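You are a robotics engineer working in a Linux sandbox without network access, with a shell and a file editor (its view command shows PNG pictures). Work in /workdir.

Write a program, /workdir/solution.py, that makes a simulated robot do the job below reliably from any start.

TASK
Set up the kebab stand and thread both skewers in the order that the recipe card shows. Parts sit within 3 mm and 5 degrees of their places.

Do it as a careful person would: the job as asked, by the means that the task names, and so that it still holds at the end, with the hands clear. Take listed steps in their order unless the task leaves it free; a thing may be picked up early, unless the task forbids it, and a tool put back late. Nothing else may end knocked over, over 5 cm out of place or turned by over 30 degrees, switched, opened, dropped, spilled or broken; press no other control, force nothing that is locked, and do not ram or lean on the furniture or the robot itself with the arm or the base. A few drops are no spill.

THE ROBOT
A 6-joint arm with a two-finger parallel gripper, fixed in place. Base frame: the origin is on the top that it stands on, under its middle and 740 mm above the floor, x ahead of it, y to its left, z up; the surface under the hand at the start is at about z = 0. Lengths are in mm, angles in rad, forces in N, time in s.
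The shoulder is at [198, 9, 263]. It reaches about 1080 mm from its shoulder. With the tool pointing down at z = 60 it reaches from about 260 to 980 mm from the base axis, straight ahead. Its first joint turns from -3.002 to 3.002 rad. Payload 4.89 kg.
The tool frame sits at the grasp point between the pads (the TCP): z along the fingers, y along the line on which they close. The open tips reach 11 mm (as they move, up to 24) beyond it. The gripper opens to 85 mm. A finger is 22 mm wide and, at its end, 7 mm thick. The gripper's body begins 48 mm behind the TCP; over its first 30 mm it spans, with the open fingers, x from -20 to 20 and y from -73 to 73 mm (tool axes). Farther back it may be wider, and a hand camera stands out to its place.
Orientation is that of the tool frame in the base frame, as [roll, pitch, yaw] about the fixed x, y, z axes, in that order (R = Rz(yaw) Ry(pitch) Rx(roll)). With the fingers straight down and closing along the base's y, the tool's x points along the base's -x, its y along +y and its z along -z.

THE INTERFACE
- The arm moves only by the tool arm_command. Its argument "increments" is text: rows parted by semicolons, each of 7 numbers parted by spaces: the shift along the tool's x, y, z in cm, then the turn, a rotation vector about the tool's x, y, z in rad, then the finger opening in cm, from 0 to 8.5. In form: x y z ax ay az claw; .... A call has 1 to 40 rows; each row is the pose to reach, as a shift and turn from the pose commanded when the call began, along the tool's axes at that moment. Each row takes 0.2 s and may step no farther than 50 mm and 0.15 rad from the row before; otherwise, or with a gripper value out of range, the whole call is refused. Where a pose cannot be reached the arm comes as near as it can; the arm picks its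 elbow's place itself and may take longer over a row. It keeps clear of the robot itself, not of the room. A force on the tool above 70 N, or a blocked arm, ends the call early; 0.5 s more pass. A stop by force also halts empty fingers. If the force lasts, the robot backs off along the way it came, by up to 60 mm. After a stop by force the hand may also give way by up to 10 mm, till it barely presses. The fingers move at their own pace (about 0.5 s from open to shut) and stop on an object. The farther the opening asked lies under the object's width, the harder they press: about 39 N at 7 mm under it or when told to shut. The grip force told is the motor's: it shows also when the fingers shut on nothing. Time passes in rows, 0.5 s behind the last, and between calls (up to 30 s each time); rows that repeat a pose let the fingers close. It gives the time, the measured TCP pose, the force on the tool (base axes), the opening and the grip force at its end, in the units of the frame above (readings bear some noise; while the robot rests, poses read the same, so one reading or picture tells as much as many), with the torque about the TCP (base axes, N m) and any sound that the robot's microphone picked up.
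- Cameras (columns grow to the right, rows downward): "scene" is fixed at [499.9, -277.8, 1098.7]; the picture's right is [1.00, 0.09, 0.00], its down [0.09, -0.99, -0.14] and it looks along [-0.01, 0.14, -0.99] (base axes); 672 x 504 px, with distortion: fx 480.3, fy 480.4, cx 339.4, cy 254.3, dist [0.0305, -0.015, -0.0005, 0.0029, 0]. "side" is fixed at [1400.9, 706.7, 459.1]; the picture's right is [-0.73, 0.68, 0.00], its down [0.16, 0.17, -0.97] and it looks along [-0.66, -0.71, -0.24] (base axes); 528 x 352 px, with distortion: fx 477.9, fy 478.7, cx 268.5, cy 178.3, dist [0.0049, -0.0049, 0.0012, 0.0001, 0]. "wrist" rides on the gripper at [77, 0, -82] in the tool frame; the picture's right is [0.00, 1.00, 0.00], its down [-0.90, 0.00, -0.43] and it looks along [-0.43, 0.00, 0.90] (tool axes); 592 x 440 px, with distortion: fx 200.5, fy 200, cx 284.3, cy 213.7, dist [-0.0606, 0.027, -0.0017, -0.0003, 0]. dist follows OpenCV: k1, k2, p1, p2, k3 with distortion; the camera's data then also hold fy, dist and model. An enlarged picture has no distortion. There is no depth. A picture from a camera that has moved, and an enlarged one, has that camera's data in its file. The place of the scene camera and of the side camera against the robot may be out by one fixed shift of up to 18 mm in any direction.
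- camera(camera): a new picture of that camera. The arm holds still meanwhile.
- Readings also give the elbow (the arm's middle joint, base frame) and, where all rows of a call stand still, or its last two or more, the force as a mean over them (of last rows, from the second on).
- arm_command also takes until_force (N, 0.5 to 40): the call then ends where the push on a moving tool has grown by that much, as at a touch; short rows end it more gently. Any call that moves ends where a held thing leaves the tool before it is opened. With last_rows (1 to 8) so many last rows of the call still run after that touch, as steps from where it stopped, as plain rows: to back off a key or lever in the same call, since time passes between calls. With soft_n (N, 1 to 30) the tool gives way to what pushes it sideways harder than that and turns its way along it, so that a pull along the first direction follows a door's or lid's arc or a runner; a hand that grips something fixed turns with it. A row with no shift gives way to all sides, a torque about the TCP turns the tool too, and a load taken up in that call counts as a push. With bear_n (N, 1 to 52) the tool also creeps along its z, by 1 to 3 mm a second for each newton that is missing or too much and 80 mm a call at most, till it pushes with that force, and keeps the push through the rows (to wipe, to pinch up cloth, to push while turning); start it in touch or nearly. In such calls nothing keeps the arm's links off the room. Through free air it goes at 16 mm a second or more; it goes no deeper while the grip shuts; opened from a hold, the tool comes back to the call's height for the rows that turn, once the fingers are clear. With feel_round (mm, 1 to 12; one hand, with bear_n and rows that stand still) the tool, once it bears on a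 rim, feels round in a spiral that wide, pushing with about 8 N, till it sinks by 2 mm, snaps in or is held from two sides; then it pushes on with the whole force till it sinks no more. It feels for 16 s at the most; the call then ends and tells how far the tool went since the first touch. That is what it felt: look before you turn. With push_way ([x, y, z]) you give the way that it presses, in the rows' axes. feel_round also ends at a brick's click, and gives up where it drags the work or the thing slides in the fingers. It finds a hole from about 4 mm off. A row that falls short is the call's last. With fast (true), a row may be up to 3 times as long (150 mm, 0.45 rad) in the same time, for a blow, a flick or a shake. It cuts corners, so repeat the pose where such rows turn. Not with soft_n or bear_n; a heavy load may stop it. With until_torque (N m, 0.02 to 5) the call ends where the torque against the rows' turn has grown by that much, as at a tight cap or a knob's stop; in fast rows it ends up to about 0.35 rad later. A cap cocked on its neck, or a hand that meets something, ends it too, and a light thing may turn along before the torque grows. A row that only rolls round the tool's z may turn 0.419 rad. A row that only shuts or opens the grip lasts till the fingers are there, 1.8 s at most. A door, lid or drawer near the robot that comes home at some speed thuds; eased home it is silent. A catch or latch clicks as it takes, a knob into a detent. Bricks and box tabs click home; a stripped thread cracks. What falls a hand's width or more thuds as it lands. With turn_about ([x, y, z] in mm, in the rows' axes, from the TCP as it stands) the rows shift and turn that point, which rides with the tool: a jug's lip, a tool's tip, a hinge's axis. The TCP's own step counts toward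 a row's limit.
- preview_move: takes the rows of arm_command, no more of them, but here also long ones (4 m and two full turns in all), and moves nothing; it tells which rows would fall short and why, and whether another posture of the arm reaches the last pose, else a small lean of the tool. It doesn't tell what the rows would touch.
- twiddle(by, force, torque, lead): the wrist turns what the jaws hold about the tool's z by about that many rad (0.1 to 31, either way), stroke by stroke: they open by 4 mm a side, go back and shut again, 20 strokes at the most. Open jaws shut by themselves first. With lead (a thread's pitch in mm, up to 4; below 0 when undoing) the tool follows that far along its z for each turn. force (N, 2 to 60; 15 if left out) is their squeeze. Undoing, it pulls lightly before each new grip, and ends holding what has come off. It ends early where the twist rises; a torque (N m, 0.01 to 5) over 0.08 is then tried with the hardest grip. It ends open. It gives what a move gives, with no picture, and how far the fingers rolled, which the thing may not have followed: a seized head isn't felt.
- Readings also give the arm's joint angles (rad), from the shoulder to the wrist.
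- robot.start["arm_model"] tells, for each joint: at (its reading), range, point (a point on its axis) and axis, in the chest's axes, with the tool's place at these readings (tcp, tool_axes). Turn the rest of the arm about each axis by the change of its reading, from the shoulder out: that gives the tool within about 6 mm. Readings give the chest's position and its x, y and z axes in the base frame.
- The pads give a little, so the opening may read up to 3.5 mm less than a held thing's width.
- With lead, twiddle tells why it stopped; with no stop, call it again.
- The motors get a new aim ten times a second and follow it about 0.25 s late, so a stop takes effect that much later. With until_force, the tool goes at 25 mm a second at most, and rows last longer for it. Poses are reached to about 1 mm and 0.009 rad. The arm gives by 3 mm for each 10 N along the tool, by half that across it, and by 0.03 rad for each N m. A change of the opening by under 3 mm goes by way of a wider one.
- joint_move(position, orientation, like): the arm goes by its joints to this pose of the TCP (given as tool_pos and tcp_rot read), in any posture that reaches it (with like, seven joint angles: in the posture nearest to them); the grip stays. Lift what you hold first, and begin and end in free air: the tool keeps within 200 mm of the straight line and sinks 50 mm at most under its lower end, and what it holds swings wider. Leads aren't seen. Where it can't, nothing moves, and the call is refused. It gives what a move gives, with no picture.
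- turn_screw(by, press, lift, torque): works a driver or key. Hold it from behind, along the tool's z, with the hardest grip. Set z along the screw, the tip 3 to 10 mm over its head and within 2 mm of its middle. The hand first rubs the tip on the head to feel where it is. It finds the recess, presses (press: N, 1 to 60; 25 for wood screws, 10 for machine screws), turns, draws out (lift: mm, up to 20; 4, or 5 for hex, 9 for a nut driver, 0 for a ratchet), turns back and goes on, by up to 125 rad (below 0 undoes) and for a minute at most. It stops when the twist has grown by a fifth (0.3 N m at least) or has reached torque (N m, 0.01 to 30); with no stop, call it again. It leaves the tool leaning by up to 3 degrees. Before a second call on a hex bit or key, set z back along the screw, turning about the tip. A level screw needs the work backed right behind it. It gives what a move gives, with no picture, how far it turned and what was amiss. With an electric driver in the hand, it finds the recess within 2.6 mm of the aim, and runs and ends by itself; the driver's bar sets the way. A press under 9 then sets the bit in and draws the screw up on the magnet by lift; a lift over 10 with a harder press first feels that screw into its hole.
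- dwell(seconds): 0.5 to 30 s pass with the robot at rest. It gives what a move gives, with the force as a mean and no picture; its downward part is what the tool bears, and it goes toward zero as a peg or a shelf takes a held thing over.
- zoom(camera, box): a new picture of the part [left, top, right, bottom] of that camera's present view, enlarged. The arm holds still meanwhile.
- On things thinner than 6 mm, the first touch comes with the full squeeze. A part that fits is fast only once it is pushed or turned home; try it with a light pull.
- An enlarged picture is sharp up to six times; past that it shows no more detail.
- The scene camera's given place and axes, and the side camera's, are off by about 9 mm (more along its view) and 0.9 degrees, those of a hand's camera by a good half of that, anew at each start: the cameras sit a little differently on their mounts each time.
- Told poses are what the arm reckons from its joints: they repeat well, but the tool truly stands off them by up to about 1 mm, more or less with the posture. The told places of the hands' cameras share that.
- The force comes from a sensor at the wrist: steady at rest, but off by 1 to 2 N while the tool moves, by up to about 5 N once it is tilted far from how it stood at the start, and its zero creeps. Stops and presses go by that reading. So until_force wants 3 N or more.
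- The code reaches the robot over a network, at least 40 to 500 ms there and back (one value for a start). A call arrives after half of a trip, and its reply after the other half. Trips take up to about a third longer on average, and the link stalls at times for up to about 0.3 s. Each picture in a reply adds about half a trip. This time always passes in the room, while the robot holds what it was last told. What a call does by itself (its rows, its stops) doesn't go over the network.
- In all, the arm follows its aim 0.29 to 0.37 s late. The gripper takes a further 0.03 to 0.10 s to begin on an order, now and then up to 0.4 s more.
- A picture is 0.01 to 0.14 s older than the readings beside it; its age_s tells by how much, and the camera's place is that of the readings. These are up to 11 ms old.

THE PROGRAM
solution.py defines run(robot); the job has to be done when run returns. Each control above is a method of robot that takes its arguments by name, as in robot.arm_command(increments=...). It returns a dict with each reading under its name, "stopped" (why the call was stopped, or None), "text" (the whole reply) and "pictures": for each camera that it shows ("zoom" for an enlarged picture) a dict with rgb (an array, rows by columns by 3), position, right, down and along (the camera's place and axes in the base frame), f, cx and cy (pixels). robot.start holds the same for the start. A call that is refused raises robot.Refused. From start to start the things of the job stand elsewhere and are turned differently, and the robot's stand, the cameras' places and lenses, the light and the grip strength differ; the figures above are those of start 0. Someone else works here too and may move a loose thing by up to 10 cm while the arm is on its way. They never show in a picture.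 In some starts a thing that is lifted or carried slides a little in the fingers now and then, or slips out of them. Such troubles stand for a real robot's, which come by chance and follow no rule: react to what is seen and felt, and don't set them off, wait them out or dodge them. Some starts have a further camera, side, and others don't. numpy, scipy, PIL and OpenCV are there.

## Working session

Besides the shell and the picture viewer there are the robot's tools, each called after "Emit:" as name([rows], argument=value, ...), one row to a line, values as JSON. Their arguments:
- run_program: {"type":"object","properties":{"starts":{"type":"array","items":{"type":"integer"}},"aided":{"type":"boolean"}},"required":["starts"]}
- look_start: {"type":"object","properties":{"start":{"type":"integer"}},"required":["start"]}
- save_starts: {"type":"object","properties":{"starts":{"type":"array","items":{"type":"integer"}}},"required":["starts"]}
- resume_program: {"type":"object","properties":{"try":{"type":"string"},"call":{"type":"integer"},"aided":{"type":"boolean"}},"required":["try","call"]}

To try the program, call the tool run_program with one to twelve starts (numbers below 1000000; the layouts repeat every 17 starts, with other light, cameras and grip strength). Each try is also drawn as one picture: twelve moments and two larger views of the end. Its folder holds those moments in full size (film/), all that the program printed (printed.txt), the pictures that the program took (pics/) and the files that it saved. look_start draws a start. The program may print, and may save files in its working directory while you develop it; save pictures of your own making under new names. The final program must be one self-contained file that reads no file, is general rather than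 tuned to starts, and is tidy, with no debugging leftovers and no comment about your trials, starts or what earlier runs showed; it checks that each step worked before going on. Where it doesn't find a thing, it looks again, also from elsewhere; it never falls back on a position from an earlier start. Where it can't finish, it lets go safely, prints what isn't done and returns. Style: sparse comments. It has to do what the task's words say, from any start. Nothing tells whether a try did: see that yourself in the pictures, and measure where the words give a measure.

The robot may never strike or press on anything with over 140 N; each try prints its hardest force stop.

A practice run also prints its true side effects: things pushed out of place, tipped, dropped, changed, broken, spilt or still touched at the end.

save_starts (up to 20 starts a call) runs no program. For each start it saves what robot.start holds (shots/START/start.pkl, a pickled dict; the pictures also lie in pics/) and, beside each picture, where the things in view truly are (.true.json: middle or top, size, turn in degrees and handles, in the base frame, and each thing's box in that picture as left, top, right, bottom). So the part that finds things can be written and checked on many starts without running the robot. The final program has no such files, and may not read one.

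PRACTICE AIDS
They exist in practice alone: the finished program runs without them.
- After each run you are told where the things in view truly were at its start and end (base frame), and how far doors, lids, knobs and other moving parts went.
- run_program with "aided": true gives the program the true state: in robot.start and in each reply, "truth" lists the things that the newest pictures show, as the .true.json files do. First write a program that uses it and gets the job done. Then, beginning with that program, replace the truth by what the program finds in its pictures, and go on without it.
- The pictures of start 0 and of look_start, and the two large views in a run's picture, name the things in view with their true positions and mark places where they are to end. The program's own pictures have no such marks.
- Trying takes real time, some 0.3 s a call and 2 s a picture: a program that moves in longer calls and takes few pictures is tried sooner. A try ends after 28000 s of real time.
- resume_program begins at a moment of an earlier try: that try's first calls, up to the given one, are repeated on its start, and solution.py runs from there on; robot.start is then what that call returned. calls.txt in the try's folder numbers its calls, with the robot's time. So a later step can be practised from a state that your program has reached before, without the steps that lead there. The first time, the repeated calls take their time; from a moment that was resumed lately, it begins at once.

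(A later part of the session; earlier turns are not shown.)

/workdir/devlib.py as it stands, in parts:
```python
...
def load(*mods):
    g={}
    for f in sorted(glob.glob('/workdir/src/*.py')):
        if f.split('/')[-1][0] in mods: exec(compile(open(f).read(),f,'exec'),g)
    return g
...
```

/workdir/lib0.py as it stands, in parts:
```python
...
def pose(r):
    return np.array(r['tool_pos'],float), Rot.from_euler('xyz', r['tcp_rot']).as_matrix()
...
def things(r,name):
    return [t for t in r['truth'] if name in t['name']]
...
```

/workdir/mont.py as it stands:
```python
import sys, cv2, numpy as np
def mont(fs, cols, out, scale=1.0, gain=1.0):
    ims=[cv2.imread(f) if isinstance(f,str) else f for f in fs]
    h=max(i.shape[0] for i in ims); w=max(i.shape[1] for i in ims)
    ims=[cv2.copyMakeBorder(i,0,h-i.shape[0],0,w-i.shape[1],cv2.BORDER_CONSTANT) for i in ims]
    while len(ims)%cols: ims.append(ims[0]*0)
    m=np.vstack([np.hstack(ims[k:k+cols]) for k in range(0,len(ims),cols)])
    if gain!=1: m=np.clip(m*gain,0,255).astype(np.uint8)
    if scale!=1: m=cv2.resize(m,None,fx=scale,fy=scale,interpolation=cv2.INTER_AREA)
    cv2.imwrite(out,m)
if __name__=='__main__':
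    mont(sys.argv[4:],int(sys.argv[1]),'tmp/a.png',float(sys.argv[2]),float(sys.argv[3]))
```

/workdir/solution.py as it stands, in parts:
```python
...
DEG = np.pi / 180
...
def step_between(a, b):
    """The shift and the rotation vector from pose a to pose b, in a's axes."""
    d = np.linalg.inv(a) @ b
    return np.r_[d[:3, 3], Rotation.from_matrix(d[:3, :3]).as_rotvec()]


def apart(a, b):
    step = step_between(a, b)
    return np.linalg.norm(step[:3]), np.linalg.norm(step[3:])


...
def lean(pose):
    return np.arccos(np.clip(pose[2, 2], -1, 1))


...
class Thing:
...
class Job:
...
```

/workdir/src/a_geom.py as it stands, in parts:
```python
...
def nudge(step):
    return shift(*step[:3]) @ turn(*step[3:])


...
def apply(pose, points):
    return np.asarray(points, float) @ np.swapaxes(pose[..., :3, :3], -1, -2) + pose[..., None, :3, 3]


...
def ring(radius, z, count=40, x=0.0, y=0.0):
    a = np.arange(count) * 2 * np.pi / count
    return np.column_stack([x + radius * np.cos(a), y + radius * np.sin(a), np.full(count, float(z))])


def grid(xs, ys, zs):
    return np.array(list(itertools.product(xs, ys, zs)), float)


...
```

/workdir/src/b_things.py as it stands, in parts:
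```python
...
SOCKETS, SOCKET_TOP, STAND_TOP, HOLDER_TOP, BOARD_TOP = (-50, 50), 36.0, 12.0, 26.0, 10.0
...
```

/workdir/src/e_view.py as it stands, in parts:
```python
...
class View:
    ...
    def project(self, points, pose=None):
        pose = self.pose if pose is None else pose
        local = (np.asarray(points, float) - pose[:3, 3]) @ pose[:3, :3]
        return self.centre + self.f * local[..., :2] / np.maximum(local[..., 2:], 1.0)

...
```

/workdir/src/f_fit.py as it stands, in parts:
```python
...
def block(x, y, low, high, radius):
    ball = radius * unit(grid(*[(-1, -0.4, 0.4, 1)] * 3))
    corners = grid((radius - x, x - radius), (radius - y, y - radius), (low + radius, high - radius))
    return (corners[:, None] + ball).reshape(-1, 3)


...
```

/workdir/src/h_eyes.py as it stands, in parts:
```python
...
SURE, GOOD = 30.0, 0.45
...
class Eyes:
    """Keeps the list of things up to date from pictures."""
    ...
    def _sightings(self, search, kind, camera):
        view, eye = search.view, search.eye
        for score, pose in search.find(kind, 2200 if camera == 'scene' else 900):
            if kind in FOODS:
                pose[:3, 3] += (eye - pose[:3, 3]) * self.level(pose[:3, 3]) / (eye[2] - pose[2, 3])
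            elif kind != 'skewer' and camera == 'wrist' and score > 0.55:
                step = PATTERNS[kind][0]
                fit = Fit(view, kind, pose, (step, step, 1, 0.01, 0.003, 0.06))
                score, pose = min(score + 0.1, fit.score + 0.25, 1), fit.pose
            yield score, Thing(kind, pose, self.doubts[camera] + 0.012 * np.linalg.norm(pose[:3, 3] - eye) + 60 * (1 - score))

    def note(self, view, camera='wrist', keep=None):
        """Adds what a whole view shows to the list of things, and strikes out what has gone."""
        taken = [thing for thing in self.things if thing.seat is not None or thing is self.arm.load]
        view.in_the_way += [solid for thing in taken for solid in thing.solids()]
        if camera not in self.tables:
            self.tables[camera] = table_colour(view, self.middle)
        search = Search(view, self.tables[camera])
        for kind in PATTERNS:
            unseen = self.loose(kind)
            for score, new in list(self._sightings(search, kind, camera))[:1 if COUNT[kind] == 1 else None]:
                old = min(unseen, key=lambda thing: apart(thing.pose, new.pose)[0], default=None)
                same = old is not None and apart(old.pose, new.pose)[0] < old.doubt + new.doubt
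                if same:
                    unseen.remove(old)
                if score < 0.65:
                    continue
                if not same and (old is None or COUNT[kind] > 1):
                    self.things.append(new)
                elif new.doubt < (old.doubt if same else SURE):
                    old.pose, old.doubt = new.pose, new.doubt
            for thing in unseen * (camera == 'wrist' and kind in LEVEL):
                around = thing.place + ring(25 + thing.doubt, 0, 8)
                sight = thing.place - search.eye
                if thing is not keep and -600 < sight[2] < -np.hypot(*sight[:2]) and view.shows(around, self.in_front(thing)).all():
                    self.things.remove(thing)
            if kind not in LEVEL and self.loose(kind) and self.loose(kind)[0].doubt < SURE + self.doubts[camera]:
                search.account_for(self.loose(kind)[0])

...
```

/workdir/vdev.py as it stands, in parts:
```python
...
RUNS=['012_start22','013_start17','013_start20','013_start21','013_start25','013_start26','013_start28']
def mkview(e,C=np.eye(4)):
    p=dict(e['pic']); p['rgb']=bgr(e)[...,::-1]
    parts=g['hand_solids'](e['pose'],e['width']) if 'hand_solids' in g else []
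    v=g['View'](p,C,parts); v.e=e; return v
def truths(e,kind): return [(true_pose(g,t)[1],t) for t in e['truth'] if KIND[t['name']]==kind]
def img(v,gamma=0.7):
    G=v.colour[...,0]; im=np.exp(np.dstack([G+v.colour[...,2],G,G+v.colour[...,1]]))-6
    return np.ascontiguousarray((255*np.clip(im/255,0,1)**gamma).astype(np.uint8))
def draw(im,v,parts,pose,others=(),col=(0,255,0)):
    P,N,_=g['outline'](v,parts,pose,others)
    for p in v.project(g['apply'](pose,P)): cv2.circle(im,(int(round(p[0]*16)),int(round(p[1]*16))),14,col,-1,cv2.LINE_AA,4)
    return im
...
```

```bash
cd /workdir && python - <<'EOF'
def sub(f,a,b,n=1):
    s=open(f).read(); assert a in s,(f,a); open(f,'w').write(s.replace(a,b))
sub('src/h_eyes.py','''            yield score, Thing(kind, pose, self.doubts[camera] + 0.012 * np.linalg.norm(pose[:3, 3] - eye) + 60 * (1 - score))
''','''            far = np.linalg.norm(pose[:3, 3] - eye)
            slant = far / (eye[2] - pose[2, 3])
            yield score, Thing(kind, pose, self.doubts[camera] + 0.012 * far * slant + 10 * (slant - 1) + 50 * (1 - score))
''')
sub('src/h_eyes.py','''                    self.things.remove(thing)
            if kind not in''','''                    thing.doubt += SURE
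                    if thing.doubt > 2 * SURE:
                        self.things.remove(thing)
            if kind not in''')
sub('src/h_eyes.py',"apart(old.pose, new.pose)[0] < old.doubt + new.doubt","apart(old.pose, new.pose)[0] < old.doubt + new.doubt + 4")
EOF
cat > dev_log.py <<'EOF'


import pickle, time, sys, traceback
KIND={'iron kebab stand':'stand','drip trough':'trough','steel skewer':'skewer','baby potato':'potato','shallot chunk':'shallot','zucchini round':'zucchini','cherry tomato':'tomato','skewer holder':'holder','kebab recipe card':'card','white prep board':'board'}
np.set_printoptions(precision=1,suppress=True,linewidth=200)
class Tap:
    def __init__(s,robot): s.robot=robot; s.start=robot.start; s.log=[]; s.truth=[]; s.n=0; s.Refused=robot.Refused
    def __getattr__(s,name):
        f=getattr(s.robot,name)
        def call(**k):
            r=f(**k); s.n+=1
            if r.get('truth'): s.truth=r['truth']
            if r.get('stopped') and not ('left' in r['stopped'] and not JOB.arm.load): print('   #%d stop:'%s.n,r['stopped'][:70],r.get('gripper_width'),r.get('grip_force'),r.get('contact_force'))
            if name=='preview_move' and 'short' in r['text']: print('   preview:',r['text'][:120])
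            for l in r.get('text','').split('\n'):
                if 'heard' in l: print('   #%d'%s.n,l)
            if name in('camera','zoom'):
                a=JOB.arm; p=dict(list(r['pictures'].values())[0]); p['rgb']=cv2.imencode('.png',p['rgb'][...,::-1])[1]
                s.log.append(dict(n=s.n,label=sys._getframe(2).f_code.co_name,camera=k['camera'],pic=p,truth=r.get('truth'),pose=a.pose.copy(),q=a.q.copy(),width=a.width,load=a.load and a.load.kind,hold=None if a.hold is None else a.hold.copy(),things=[(t.kind,t.pose.copy(),t.doubt,t.seat) for t in a.things],C=JOB.eyes.correction.copy(),tables=dict(JOB.eyes.tables)))
            return r
        return call
LAST=[]
def _wrap_fit():
    global fit_piece
    init=Fit.__init__; fp=fit_piece
    def i2(s,*a,**k): init(s,*a,**k); LAST.append((s,a[1],a[2]))
    def f2(*a):
        f=fp(*a); LAST.append((f,a[1],a[2])); return f
    Fit.__init__=i2; fit_piece=f2
_wrap_fit()
def _err(kind,pose):
    c=[(np.array(t['centre'],float)-(pose@[0,0,{'stand':18,'trough':8.5,'skewer':50.5}.get(kind,0),1])[:3],t['tilt']) for t in TAP.truth if KIND[t['name']]==kind]
    return 'err %s tilt %s'%min(c,key=lambda e:np.linalg.norm(e[0])) if c else ''
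def _trace(name):
    m=getattr(Eyes,name)
    def w(s,*a,**k):
        r=m(s,*a,**k); f,kind,p0=LAST[-1]; del LAST[:]
        if TAP.log: TAP.log[-1]['fit']=(kind,p0.copy(),f.pose.copy(),f.score)
        print(' #%d %s %s %s %.2f/%d moved %s lean %.0f %s'%(TAP.n,name,kind,'ok' if r else 'FAIL',f.score,f.count,(f.pose-p0)[:3,3],lean(f.pose)/DEG,_err(kind,f.pose)),'grip %.1f %.1fN'%(s.arm.width,s.arm.squeeze) if name=='inspect_load' else '')
        return r
    setattr(Eyes,name,w)
for _n in('inspect','inspect_load','inspect_stand','sits'): _trace(_n)
_rc=Eyes.read_card
def _rc2(s):
    print('#%d things:'%TAP.n,' '.join('%s/%d'%(t.kind[:2],t.doubt) for t in s.things),'C',step_between(np.eye(4),s.correction)*[1,1,1,57,57,57]); r=_rc(s); print(r); return r
Eyes.read_card=_rc2
_ji=Job.__init__
def _ji2(s,robot):
    global JOB; JOB=s; _ji(s,robot)
Job.__init__=_ji2
_run=run
def run(robot):
    global TAP; TAP=Tap(robot); t0=time.time()
    try: _run(TAP)
    except Exception: traceback.print_exc(file=sys.stdout)
    finally:
        pickle.dump(TAP.log,open('log.pkl','wb')); print('real %d calls %d'%(time.time()-t0,TAP.n))
EOF
cat > build.sh <<'EOF'
#!/bin/bash
cd /workdir; if [ "$1" = final ]; then cat src/*.py > solution.py; else cat src/*.py dev_log.py > solution.py; fi; python -c "import ast;ast.parse(open('/workdir/solution.py').read())"; wc -l solution.py
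EOF
chmod +x build.sh; ./build.sh; python -m pyflakes solution.py 2>&1 | head
```

```text
1364 solution.py
python3.13: No module named pyflakes
```

Emit:
run_program(starts=[22], aided=true)

```text
start 22: the program ran to its end; ended at 397 s after 228 calls; force stops 1, the hardest at 70 N; side effects: none; picture: runs/015_start22/film.png
truly, at the start (base frame, mm): iron kebab stand middle [496.0, -137.0, 18.0], turned -88.0 degrees; drip trough middle [295.0, -109.0, 9.0], turned -84.0 degrees; steel skewer middle [201.0, -140.0, 77.0], turned 156.0 degrees; baby potato middle [532.0, -306.0, 14.0], turned -65.0 degrees; shallot chunk middle [763.0, -403.0, 12.0], turned 180.0 degrees; zucchini round middle [891.0, -235.0, 10.0], turned -58.0 degrees; cherry tomato middle [840.0, -383.0, 14.0], turned -85.0 degrees; steel skewer middle [168.0, -213.0, 77.0], turned 156.0 degrees; baby potato middle [317.0, -282.0, 14.0], turned -27.0 degrees; shallot chunk middle [836.0, -174.0, 12.0], turned 87.0 degrees; zucchini round middle [731.0, -214.0, 20.0], turned -22.0 degrees; cherry tomato middle [468.0, -286.0, 14.0], turned 167.0 degrees; kebab recipe card middle [445.0, -452.0, 133.0], turned 180.0 degrees; skewer holder middle [185.0, -177.0, 13.0], turned 156.0 degrees
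truly, at the end (base frame, mm): iron kebab stand middle [496.0, -138.0, 18.0], turned -88.0 degrees; drip trough middle [496.0, -138.0, 21.0], turned -88.0 degrees; steel skewer middle [494.0, -88.0, 87.0], turned -4.0 degrees; baby potato middle [499.0, -188.0, 53.0], turned -50.0 degrees; shallot chunk middle [493.0, -88.0, 79.0], turned 95.0 degrees; zucchini round middle [891.0, -235.0, 10.0], turned -58.0 degrees; cherry tomato middle [840.0, -383.0, 14.0], turned -85.0 degrees; steel skewer middle [499.0, -187.0, 87.0], turned -11.0 degrees; baby potato middle [494.0, -88.0, 53.0], turned 19.0 degrees; shallot chunk middle [498.0, -187.0, 79.0], turned 68.0 degrees; zucchini round middle [731.0, -214.0, 20.0], turned -22.0 degrees; cherry tomato middle [468.0, -286.0, 14.0], turned 167.0 degrees; white prep board middle [720.0, -190.0, 5.0], turned -180.0 degrees; kebab recipe card middle [445.0, -452.0, 133.0], turned 180.0 degrees; skewer holder middle [184.0, -178.0, 13.0], turned 156.0 degrees
n 0 err [-0.9 -1.4  0. ] tilt 0 
 #163 inspect potato ok 0.67/84 moved [ 0.9 -0.5  0.1] lean 0 err [-1.9 -0.4 -0.1] tilt 0 
 #166 inspect potato ok 0.69/84 moved [ 0.  -0.2  0.3] lean 0 err [-1.9 -0.1 -0.4] tilt 0 
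 #172 inspect_load potato ok 0.70/68 moved [ 0.5  1.4 -0.5] lean 2 err [-0.7 -1.6 -0.3] tilt 0 grip 35.6 4.4N
 #173 inspect_stand stand ok 0.95/106 moved [-0.6  0.2 -0.2] lean 0 err [-0.5 -1.8  1.1] tilt 0 
 #178 sits potato ok 0.78/84 moved [ 0.7 -0.7  1.3] lean 0 err [-1.2 -1.2  0.1] tilt 0 
 #181 inspect shallot FAIL 0.28/60 moved [-14.8  -2.1  -3.3] lean 73 err [ 27.7 -55.4   3.3] tilt 0 
shallot: it is not where it was
 #184 inspect shallot ok 0.84/132 moved [ 0.6 -0.2  0.6] lean 0 err [-0.6 -0.8 -0.6] tilt 0 
 #187 inspect shallot ok 0.85/132 moved [-0.6  0.5  0.9] lean 0 err [ 0.1 -1.3 -1.5] tilt 0 
 #193 inspect_load shallot ok 0.85/119 moved [ 1.2  1.  -0.6] lean 1 err [-0.6 -2.1 -0.6] tilt 0 grip 32.3 6.2N
 #194 inspect_stand stand ok 0.95/138 moved [ 0.7  0.2 -0.2] lean 0 err [-1.2 -1.9  1.3] tilt 0 
 #199 sits shallot ok 0.85/132 moved [0.1 0.1 1.9] lean 1 err [-1.1 -1.4 -0.9] tilt 0 
 #202 inspect shallot ok 0.85/132 moved [-1.3  0.   0.5] lean 0 err [ 0.8 -0.4 -0.5] tilt 0 
 #205 inspect shallot ok 0.82/132 moved [-1.  -0.3  0.3] lean 0 err [ 1.8 -0.  -0.8] tilt 0 
 #212 inspect_load shallot FAIL 0.45/119 moved [3.3 1.9 0.3] lean 27 err [-4.5  1.2 -0.4] tilt 1 grip 31.6 6.9N
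shallot: it does not show in the fingers
 #215 inspect_load shallot ok 0.47/119 moved [3.9 1.6 2. ] lean 33 err [-5.3  1.8 -2.1] tilt 1 grip 31.6 6.3N
 #216 inspect_stand stand ok 0.94/102 moved [-0.3  0.   0.4] lean 0 err [-0.9 -2.   0.9] tilt 0 
 #218 inspect_load shallot ok 0.82/117 moved [-5.2 -3.4  0.7] lean 31 err [ 2.5 -0.6  1.4] tilt 33 grip 31.6 6.8N
 #219 inspect_stand stand ok 0.85/82 moved [-0.8 -0.5 -0.4] lean 0 err [-0.  -1.5  1.3] tilt 0 
 #221 inspect_load shallot ok 0.79/117 moved [-0.   0.5 -0.7] lean 3 err [ 1.  -2.1  1. ] tilt 5 grip 31.6 6.7N
 #222 inspect_stand stand ok 0.93/110 moved [ 0.8  0.3 -0.2] lean 0 err [-0.8 -1.8  1.5] tilt 0 
 #227 sits shallot ok 0.84/132 moved [-1.3 -0.1  2.8] lean 1 err [-0.5 -2.  -1. ] tilt 0 
zucchini: no room to take it
zucchini: no room to take it
zucchini: no room to take it
zucchini: no room to take it
zucchini: no room to take it
zucchini: no room to take it
zucchini: no room to take it
zucchini: no room to take it
gave up on the zucchini
Not done: zucchini, zucchini, tomato, tomato
real 564 calls 228
```

```bash
cd /workdir && head -c 5000 runs/015_start22/printed.txt; cat > show.py <<'EOF'
import sys,pickle,cv2,numpy as np,glob
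from mont import mont
def logs(run): return pickle.load(open(glob.glob(f'/workdir/runs/{run}*/log.pkl')[0],'rb'))
def bgr(e): return cv2.imdecode(e['pic']['rgb'],1)
if __name__=='__main__':
    from vdev import *
    L=logs(sys.argv[1]); sel=sys.argv[2].split(',')
    ims=[]
    for e in L:
        if e['label'] in sel or str(e['n']) in sel:
            v=mkview(e,e['C'] if e['camera']=='wrist' else np.eye(4)); im=img(v)
            if 'fit' in e: draw(im,v,e['fit'][0],e['fit'][1],col=(255,0,0)); draw(im,v,e['fit'][0],e['fit'][2])
            elif 'dist' in e['pic']:
                for k,P,d,seat in e['things']:
                    p=v.project(P[None,:3,3])[0]
                    if abs(p).max()<2000: cv2.putText(im,'+%s%d'%(k[:2],d),(int(p[0])-5,int(p[1])+4),0,0.4,(255,255,0),1)
            cv2.putText(im,f"{e['n']} {e['label']}",(5,22),0,0.8,(0,255,255),2); ims.append(im)
    mont(ims,int(sys.argv[3]),'tmp/a.png',float(sys.argv[4]))
EOF
python show.py 015 180,181,201,202,205,212,215,218,221 3 1
```

```text
#15 things: bo/17 ca/15 st/1 ho/23 tr/15 sk/21 sk/17 po/14 po/6 sh/20 sh/19 zu/10 zu/23 to/5 to/21 po/32 C [-0.5 -0.7 -0.9 -0.7 -0.7 -0.3]
['potato', 'shallot', 'zucchini', 'tomato']
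 #20 inspect trough ok 0.75/190 moved [ 4.2  2.2 -0.6] lean 0 err [ 0.3 -5.8  1.3] tilt 0 
 #23 inspect trough ok 0.68/190 moved [-0.6  0.2  0.9] lean 0 err [ 0.8 -6.   0.5] tilt 0 
 #27 inspect_load trough ok 0.64/184 moved [-1.2  1.4 -1.3] lean 2 err [ 0.6 -7.5  1.5] tilt 0 grip 58.0 24.5N
 #28 inspect_stand stand ok 0.75/59 moved [-1.8 -0.3  0.1] lean 0 err [ 0.8 -0.5  0.7] tilt 0 
   #30 stop: stopped in row 4: the force on the tool changed by as much as was aske 58.0 24.7 [-1.0, 0.8, 3.1]
 #34 inspect_stand stand FAIL 0.00/0 moved [0. 0. 0.] lean 0 err [ 0.8 -0.5  0.7] tilt 0 
 #37 inspect_stand stand FAIL 0.00/0 moved [0. 0. 0.] lean 0 err [ 0.8 -0.5  0.7] tilt 0 
 #40 inspect_stand stand FAIL 0.00/0 moved [0. 0. 0.] lean 0 err [ 0.8 -0.5  0.7] tilt 0 
trough: the stand is not to be seen
 #43 inspect_load trough ok 0.70/183 moved [-1.2 -0.7  3.5] lean 1 err [ 1.6 -6.7 -0.8] tilt 0 grip 58.0 24.2N
 #44 inspect_stand stand ok 0.79/58 moved [0.2 0.  0.1] lean 0 err [ 0.6 -0.5  0.6] tilt 0 
   #46 stop: stopped in row 4: the force on the tool changed by as much as was aske 58.0 24.9 [-0.3, 1.2, 1.1]
 #50 inspect_stand stand FAIL 0.00/0 moved [0. 0. 0.] lean 0 err [ 0.6 -1.5  0.6] tilt 0 
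 #53 inspect_stand stand FAIL 0.00/0 moved [0. 0. 0.] lean 0 err [ 0.6 -1.5  0.6] tilt 0 
 #56 inspect_stand stand FAIL 0.00/0 moved [0. 0. 0.] lean 0 err [ 0.6 -1.5  0.6] tilt 0 
trough: the stand is not to be seen
 #59 inspect_load trough ok 0.70/183 moved [-1.2 -1.   2.9] lean 1 err [ 1.2 -5.7 -0.5] tilt 0 grip 58.0 24.3N
 #60 inspect_stand stand ok 0.79/59 moved [ 0.1 -0.2  0.1] lean 0 err [ 0.5 -1.3  0.4] tilt 0 
   #62 stop: stopped in row 4: the force on the tool changed by as much as was aske 58.0 24.2 [0.1, 0.9, 1.1]
 #66 inspect_stand stand FAIL 0.00/0 moved [0. 0. 0.] lean 0 err [ 0.5 -1.3  0.4] tilt 0 
 #69 inspect_stand stand FAIL 0.00/0 moved [0. 0. 0.] lean 0 err [ 0.5 -1.3  0.4] tilt 0 
 #72 inspect_stand stand FAIL 0.00/0 moved [0. 0. 0.] lean 0 err [ 0.5 -1.3  0.4] tilt 0 
trough: the stand is not to be seen
   #75 stop: stopped in row 9: the force on the tool changed by as much as was aske 58.0 24.3 [-0.2, 0.6, -0.6]
 #80 inspect trough ok 0.83/190 moved [-0.3  0.3 -0.6] lean 0 err [ 0.1 -2.8  0.9] tilt 0 
 #83 inspect trough ok 0.68/190 moved [-0.7 -0.   0.6] lean 0 err [ 0.7 -2.7  0.3] tilt 0 
   #84 stop: stopped in row 1: the force on the tool passed its limit at 70 N (the  58.0 23.3 [-0.2, 0.5, 0.2]
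 #87 inspect_load trough ok 0.63/184 moved [-1.9 -0.3  0.7] lean 1 err [ 1.1 -2.8 -1.6] tilt 0 grip 58.0 23.4N
 #88 inspect_stand stand ok 0.81/58 moved [ 0.  -0.1  0.1] lean 0 err [ 0.5 -1.2  0.3] tilt 0 
   #90 stop: stopped in row 3: the force on the tool changed by as much as was aske 58.0 23.0 [-0.1, 1.0, -0.2]
 #94 inspect_stand stand FAIL 0.00/0 moved [0. 0. 0.] lean 0 err [ 0.5 -1.2  0.3] tilt 0 
 #97 inspect_stand stand FAIL 0.00/0 moved [0. 0. 0.] lean 0 err [ 0.5 -1.2  0.3] tilt 0 
 #100 inspect_stand stand FAIL 0.00/0 moved [0. 0. 0.] lean 0 err [ 0.5 -1.2  0.3] tilt 0 
trough: the stand is not to be seen
 #103 inspect_load trough ok 0.64/183 moved [-1.5  1.4 -2. ] lean 1 err [ 1.2 -2.3 -0.7] tilt 0 grip 58.0 22.5N
 #104 inspect_stand stand ok 0.81/57 moved [-0.1  0.3  0.1] lean 0 err [ 0.6 -1.5  0.3] tilt 0 
   #106 stop: stopped in row 7: the force on the tool changed by as much as was aske 58.0 22.4 [0.6, 0.4, 0.8]
 #109 sits trough ok 0.76/190 moved [0.2 1.8 0.9] lean 0 err [ 0.4 -3.3 -0.1] tilt 0 
 #113 inspect skewer ok 0.72/92 moved [-2.3  0.7 -0.2] lean 0 err [-0.6  0.4  0.7] tilt 0 
 #117 inspect skewer ok 0.68/83 moved [-0.  -0.4 -0.1] lean 0 err [-0.6  0.8  0.9] tilt 0 
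 #122 inspect_load skewer ok 0.67/76 moved [-0.4  1.9 -0.1] lean 1 err [ 0.1 -1.6  0.1] tilt 1 grip 4.3 22.8N
 #123 inspect_stand stand ok 0.90/150 moved [ 2.2  0.5 -0.3] lean 0 err [-1.6 -2.1  0.6] tilt 0 
   #125 stop: stopped in row 6: the force on the tool changed by as much as was aske 4.3 23.1 [0.2, -0.1, 0.4]
 #128 sits skewer ok 0.60/87 moved [ 0.3 -0.3  0.6] lean 0 err [-1.  -1.1  0.4] tilt 0 
 #131 inspect skewer ok 0.59/86 moved [-2.3  3.  -0.1] lean 0 err [-0.2  0.1  0.6] tilt 0 
 #134 inspect skewer ok 0.65/80 moved [ 0.7 -0.1 -0.2] lean 0 err [-0.9  0.3  0.8] tilt 0 
 #138 inspect_load skewer ok 0.75/75 moved [-1.1  1.5 -0.5] lean 1 err [-0.  -2.5 -0.5] tilt 1 grip 4.8 23.7N
 #139 inspect_stand stand ok 0.87/134 moved [-0.7  0.   0.1] lean 0 err [-0.8 -2.1  0.5] tilt 0 
   #141 stop: stopped in row 6: the force on the tool changed by as much as was aske 4.8 22.7 [-1.0, 0.6, 0.8]
 #144 sits skewer ok 0.72/87 moved [-0.  -0.1  0.9] lean 0 err [-0.9 -2.4  0.4] tilt 0 
 #147 inspect potato ok 0.65/84 moved [0.7 0.7 0.1] lean 0 err [-1.3 -0.8 -0.1] tilt 0 
 #150 inspect potato ok 0.69/84 moved [ 0.1 -0.1  0.4] lean 0 err [-1.4
```

View /workdir/tmp/a.png

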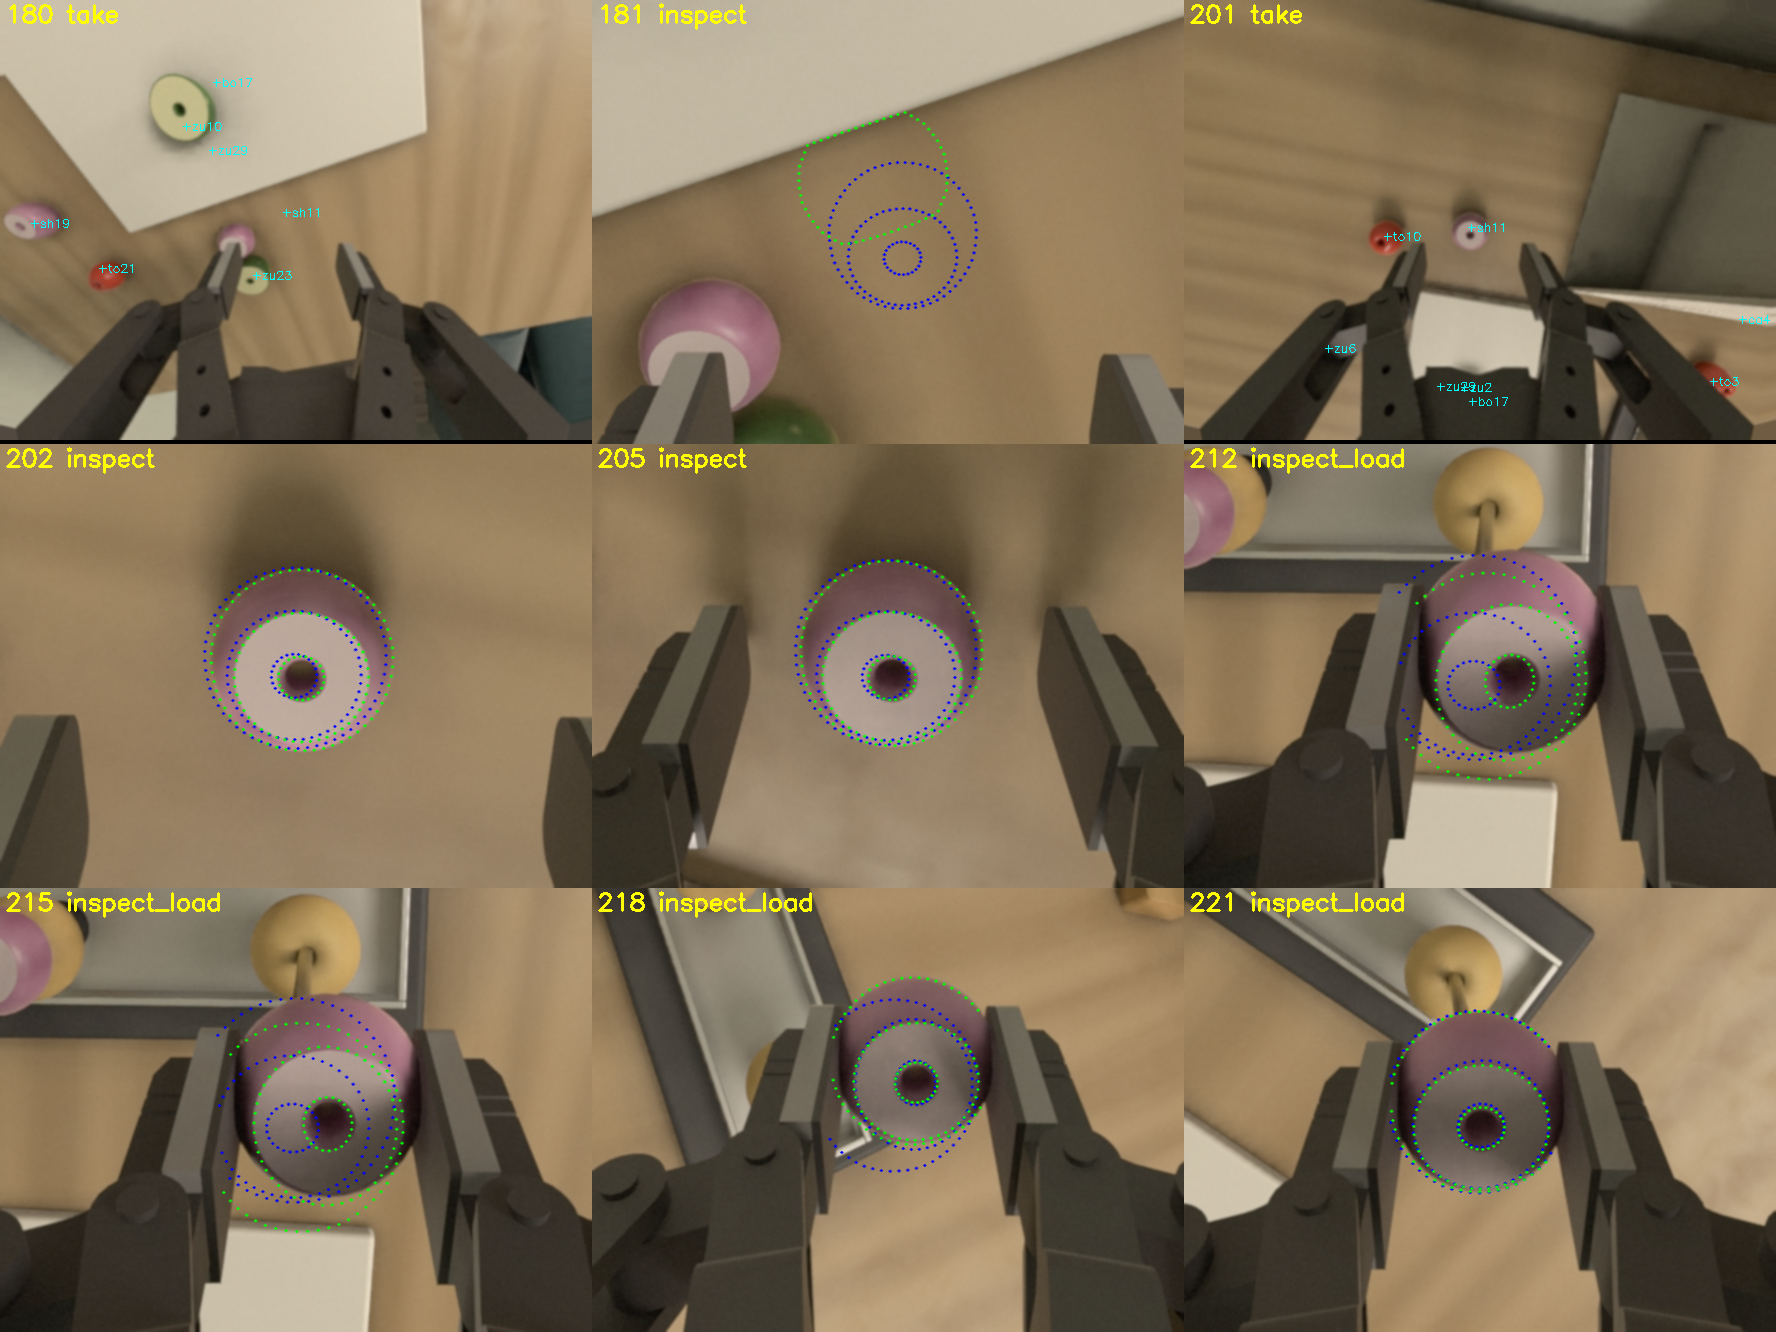

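```bash
cd /workdir && python show.py 015 19,20,23,27,28,34,80,83,109 3 1; python - <<'EOF'
from vdev import *
L=logs('015')
for e in L:
    if e['n'] in(20,23,27,80,83,87): print(e['n'],e['pose'][:3,3],e['pose'][:3,2],e['width'],e['fit'][2][:3,3],[ (t['centre'],t['foot_top_z'],t['size']) for t in e['truth'] if 'trough' in t['name']])
EOF
sed -n '82,86p' runs/015_start22/calls.txt | cut -c1-400
```

```text
20 [ 292.1 -134.2   95. ] [-0.04  0.4  -0.91] 82.0 [ 294.75 -103.21   -0.83] [([295.0, -109.0, 9.0], [0.0, 17.0], [180.0, 58.0, 17.0])]
23 [ 295.9 -111.4   24.5] [-0.04  0.4  -0.92] 82.0 [ 294.18 -103.01    0.02] [([295.0, -109.0, 9.0], [0.0, 17.0], [180.0, 58.0, 17.0])]
27 [ 497.7 -145.3   72.8] [-0.02  0.4  -0.92] 58.0 [ 496.18 -135.29   47.01] [([497.0, -143.0, 57.0], [48.0, 65.0], [180.0, 58.0, 17.0])]
80 [ 295.4 -111.4   94.5] [-0.03  0.41 -0.91] 82.7 [ 292.95 -108.22   -0.4 ] [([293.0, -111.0, 9.0], [0.0, 17.0], [180.0, 58.0, 17.0])]
83 [ 293.8 -116.6   24.2] [-0.04  0.41 -0.91] 82.7 [ 292.29 -108.23    0.23] [([293.0, -111.0, 9.0], [0.0, 17.0], [180.0, 58.0, 17.0])]
87 [ 496.1 -145.4   72.6] [-0.01  0.4  -0.92] 58.0 [ 493.96 -137.08   49.08] [([495.0, -140.0, 56.0], [47.0, 65.0], [180.0, 58.0, 17.0])]
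82 129.2 s arm_command
83 129.2 s zoom
84 130.2 s arm_command
85 131.6 s arm_command
86 134.2 s arm_command
```

View /workdir/tmp/a.png

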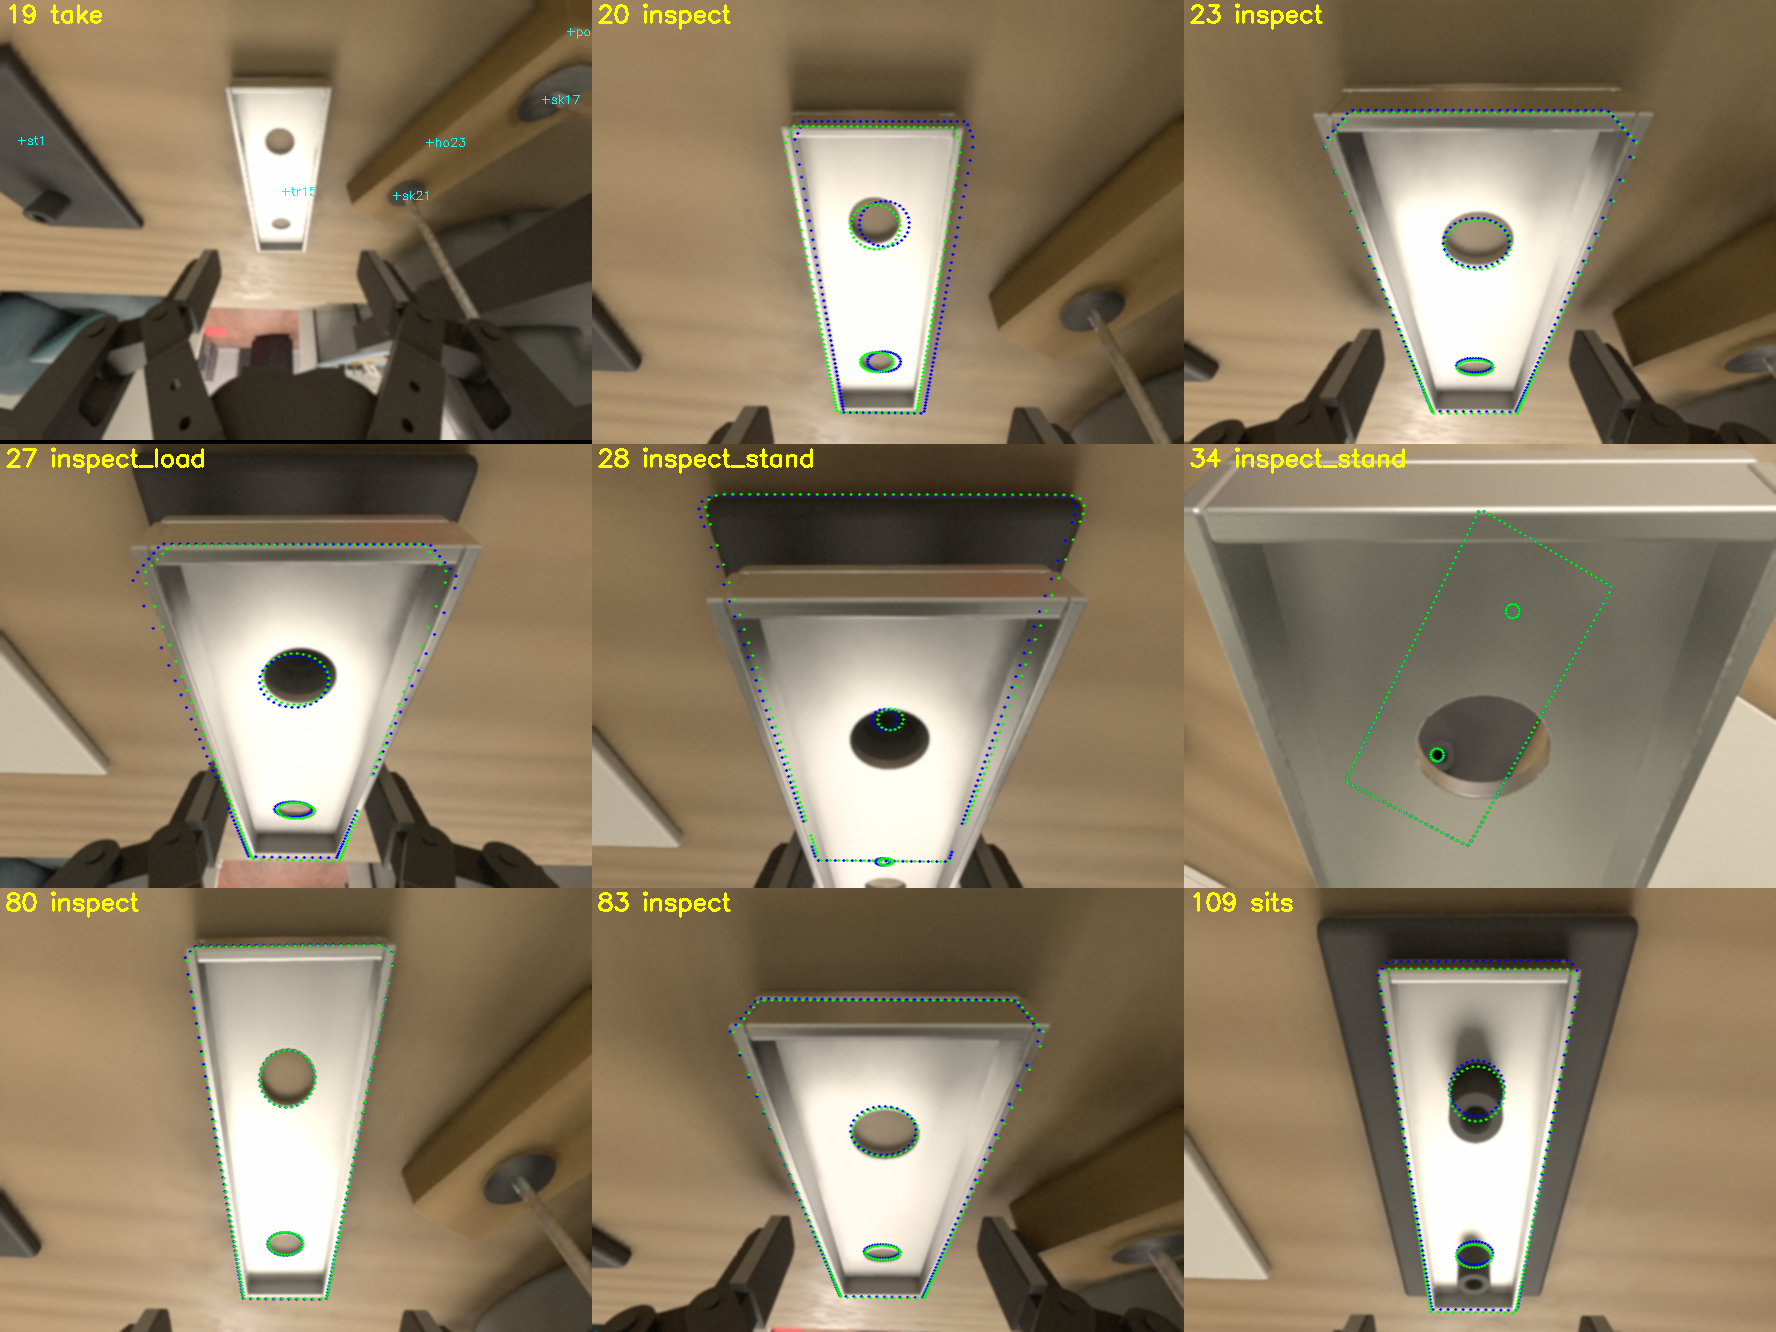

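```bash
cd /workdir && cat > tmp/t14.py <<'EOF'
import sys; sys.path.insert(0,'/workdir')
from vdev import *
cal=pickle.load(open('tmp/cal.pkl','rb')); rng=np.random.default_rng(1)
V=[]
for r in RUNS:
    L=logs(r); S,C=cal[r]
    for e in L:
        if e['label'] in('hover','align','seated') and e['target'][0]=='trough' and len([v for v in V if v[0]==r])<3: V.append((r,e['label'],mkview(e,C),truths(e,'trough')[0][0]))
for e in logs('015'):
    if e['n'] in (20,23,27,80,83,109): V.append(('015',e['label'],mkview(e,e['C']),truths(e,'trough')[0][0]))
def rect(x,y,z): return grid((-x,x),(-y,y),(z,))
def test(name,model,show=False):
    OUTLINES['trough']=model; out=[]; ims=[]
    for r,l,v,P in V:
        fs=[Fit(v,'trough',P@nudge(np.r_[rng.normal(size=2)*4,0,0,0,rng.normal()*.03]),(6,6,.5,.003,.003,.06)) for _ in range(5)]
        E=np.array([step_between(P,f.pose)[:3] for f in fs]); best=np.argmax([f.score for f in fs]); 
        sgn=np.sign(apply(np.linalg.inv(P),[v.pose[:3,3]])[0,0])
        out.append([fs[best].score,(np.linalg.norm(E-E[best],axis=1)>1).sum(),E[best,0]*sgn,E[best,1],E[best,2]])
        ims.append(draw(img(v),v,'trough',fs[best].pose))
    out=np.array(out); print(name,'mean',out.mean(0),'sd',out.std(0))
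    if show: mont(ims[:12],4,'tmp/a.png',0.8)
hull=Outline(block(90,29,0,17,.5),130)
test('old',[hull]+[Outline(ring(11,1,x=x),30) for x in SOCKETS])
for z in (2,3,4): test('z%d'%z,[hull]+[Outline(ring(11,z,x=x),40) for x in SOCKETS])
for w in (2,3,4):
    test('rim%d'%w,[Outline(block(90,29,0,17,.5),80),Outline(rect(90,29,17),60),Outline(rect(90-w,29-w,17),60)]+[Outline(ring(11,3,x=x),40) for x in SOCKETS],w==3)
test('rimonly',[Outline(block(90,29,0,17,.5),60),Outline(rect(90,29,17),80)]+[Outline(ring(11,3,x=x),40) for x in SOCKETS])
EOF
python tmp/t14.py
```

```text
old mean [ 0.79  1.3  -1.51 -0.46  0.42] sd [0.06 1.49 2.49 0.87 0.84]
z2 mean [ 0.8   0.85 -0.75 -0.42  0.65] sd [0.05 1.33 1.52 0.84 0.68]
z3 mean [ 0.82  0.67 -0.3  -0.41  0.56] sd [0.05 1.36 1.12 0.84 0.66]
z4 mean [ 0.81  0.44 -0.18 -0.41  0.27] sd [0.06 0.96 0.97 0.83 0.6 ]
rim2 mean [ 0.72  0.48 -0.26 -0.41  0.32] sd [0.04 0.92 0.94 0.83 0.64]
rim3 mean [ 0.78  0.3  -0.18 -0.41  0.47] sd [0.06 0.76 0.96 0.85 0.57]
rim4 mean [ 0.71  0.56 -0.19 -0.41  0.56] sd [0.05 1.03 0.95 0.84 0.65]
rimonly mean [ 0.82  0.67 -0.41 -0.41  0.35] sd [0.06 1.15 1.17 0.84 0.58]
```

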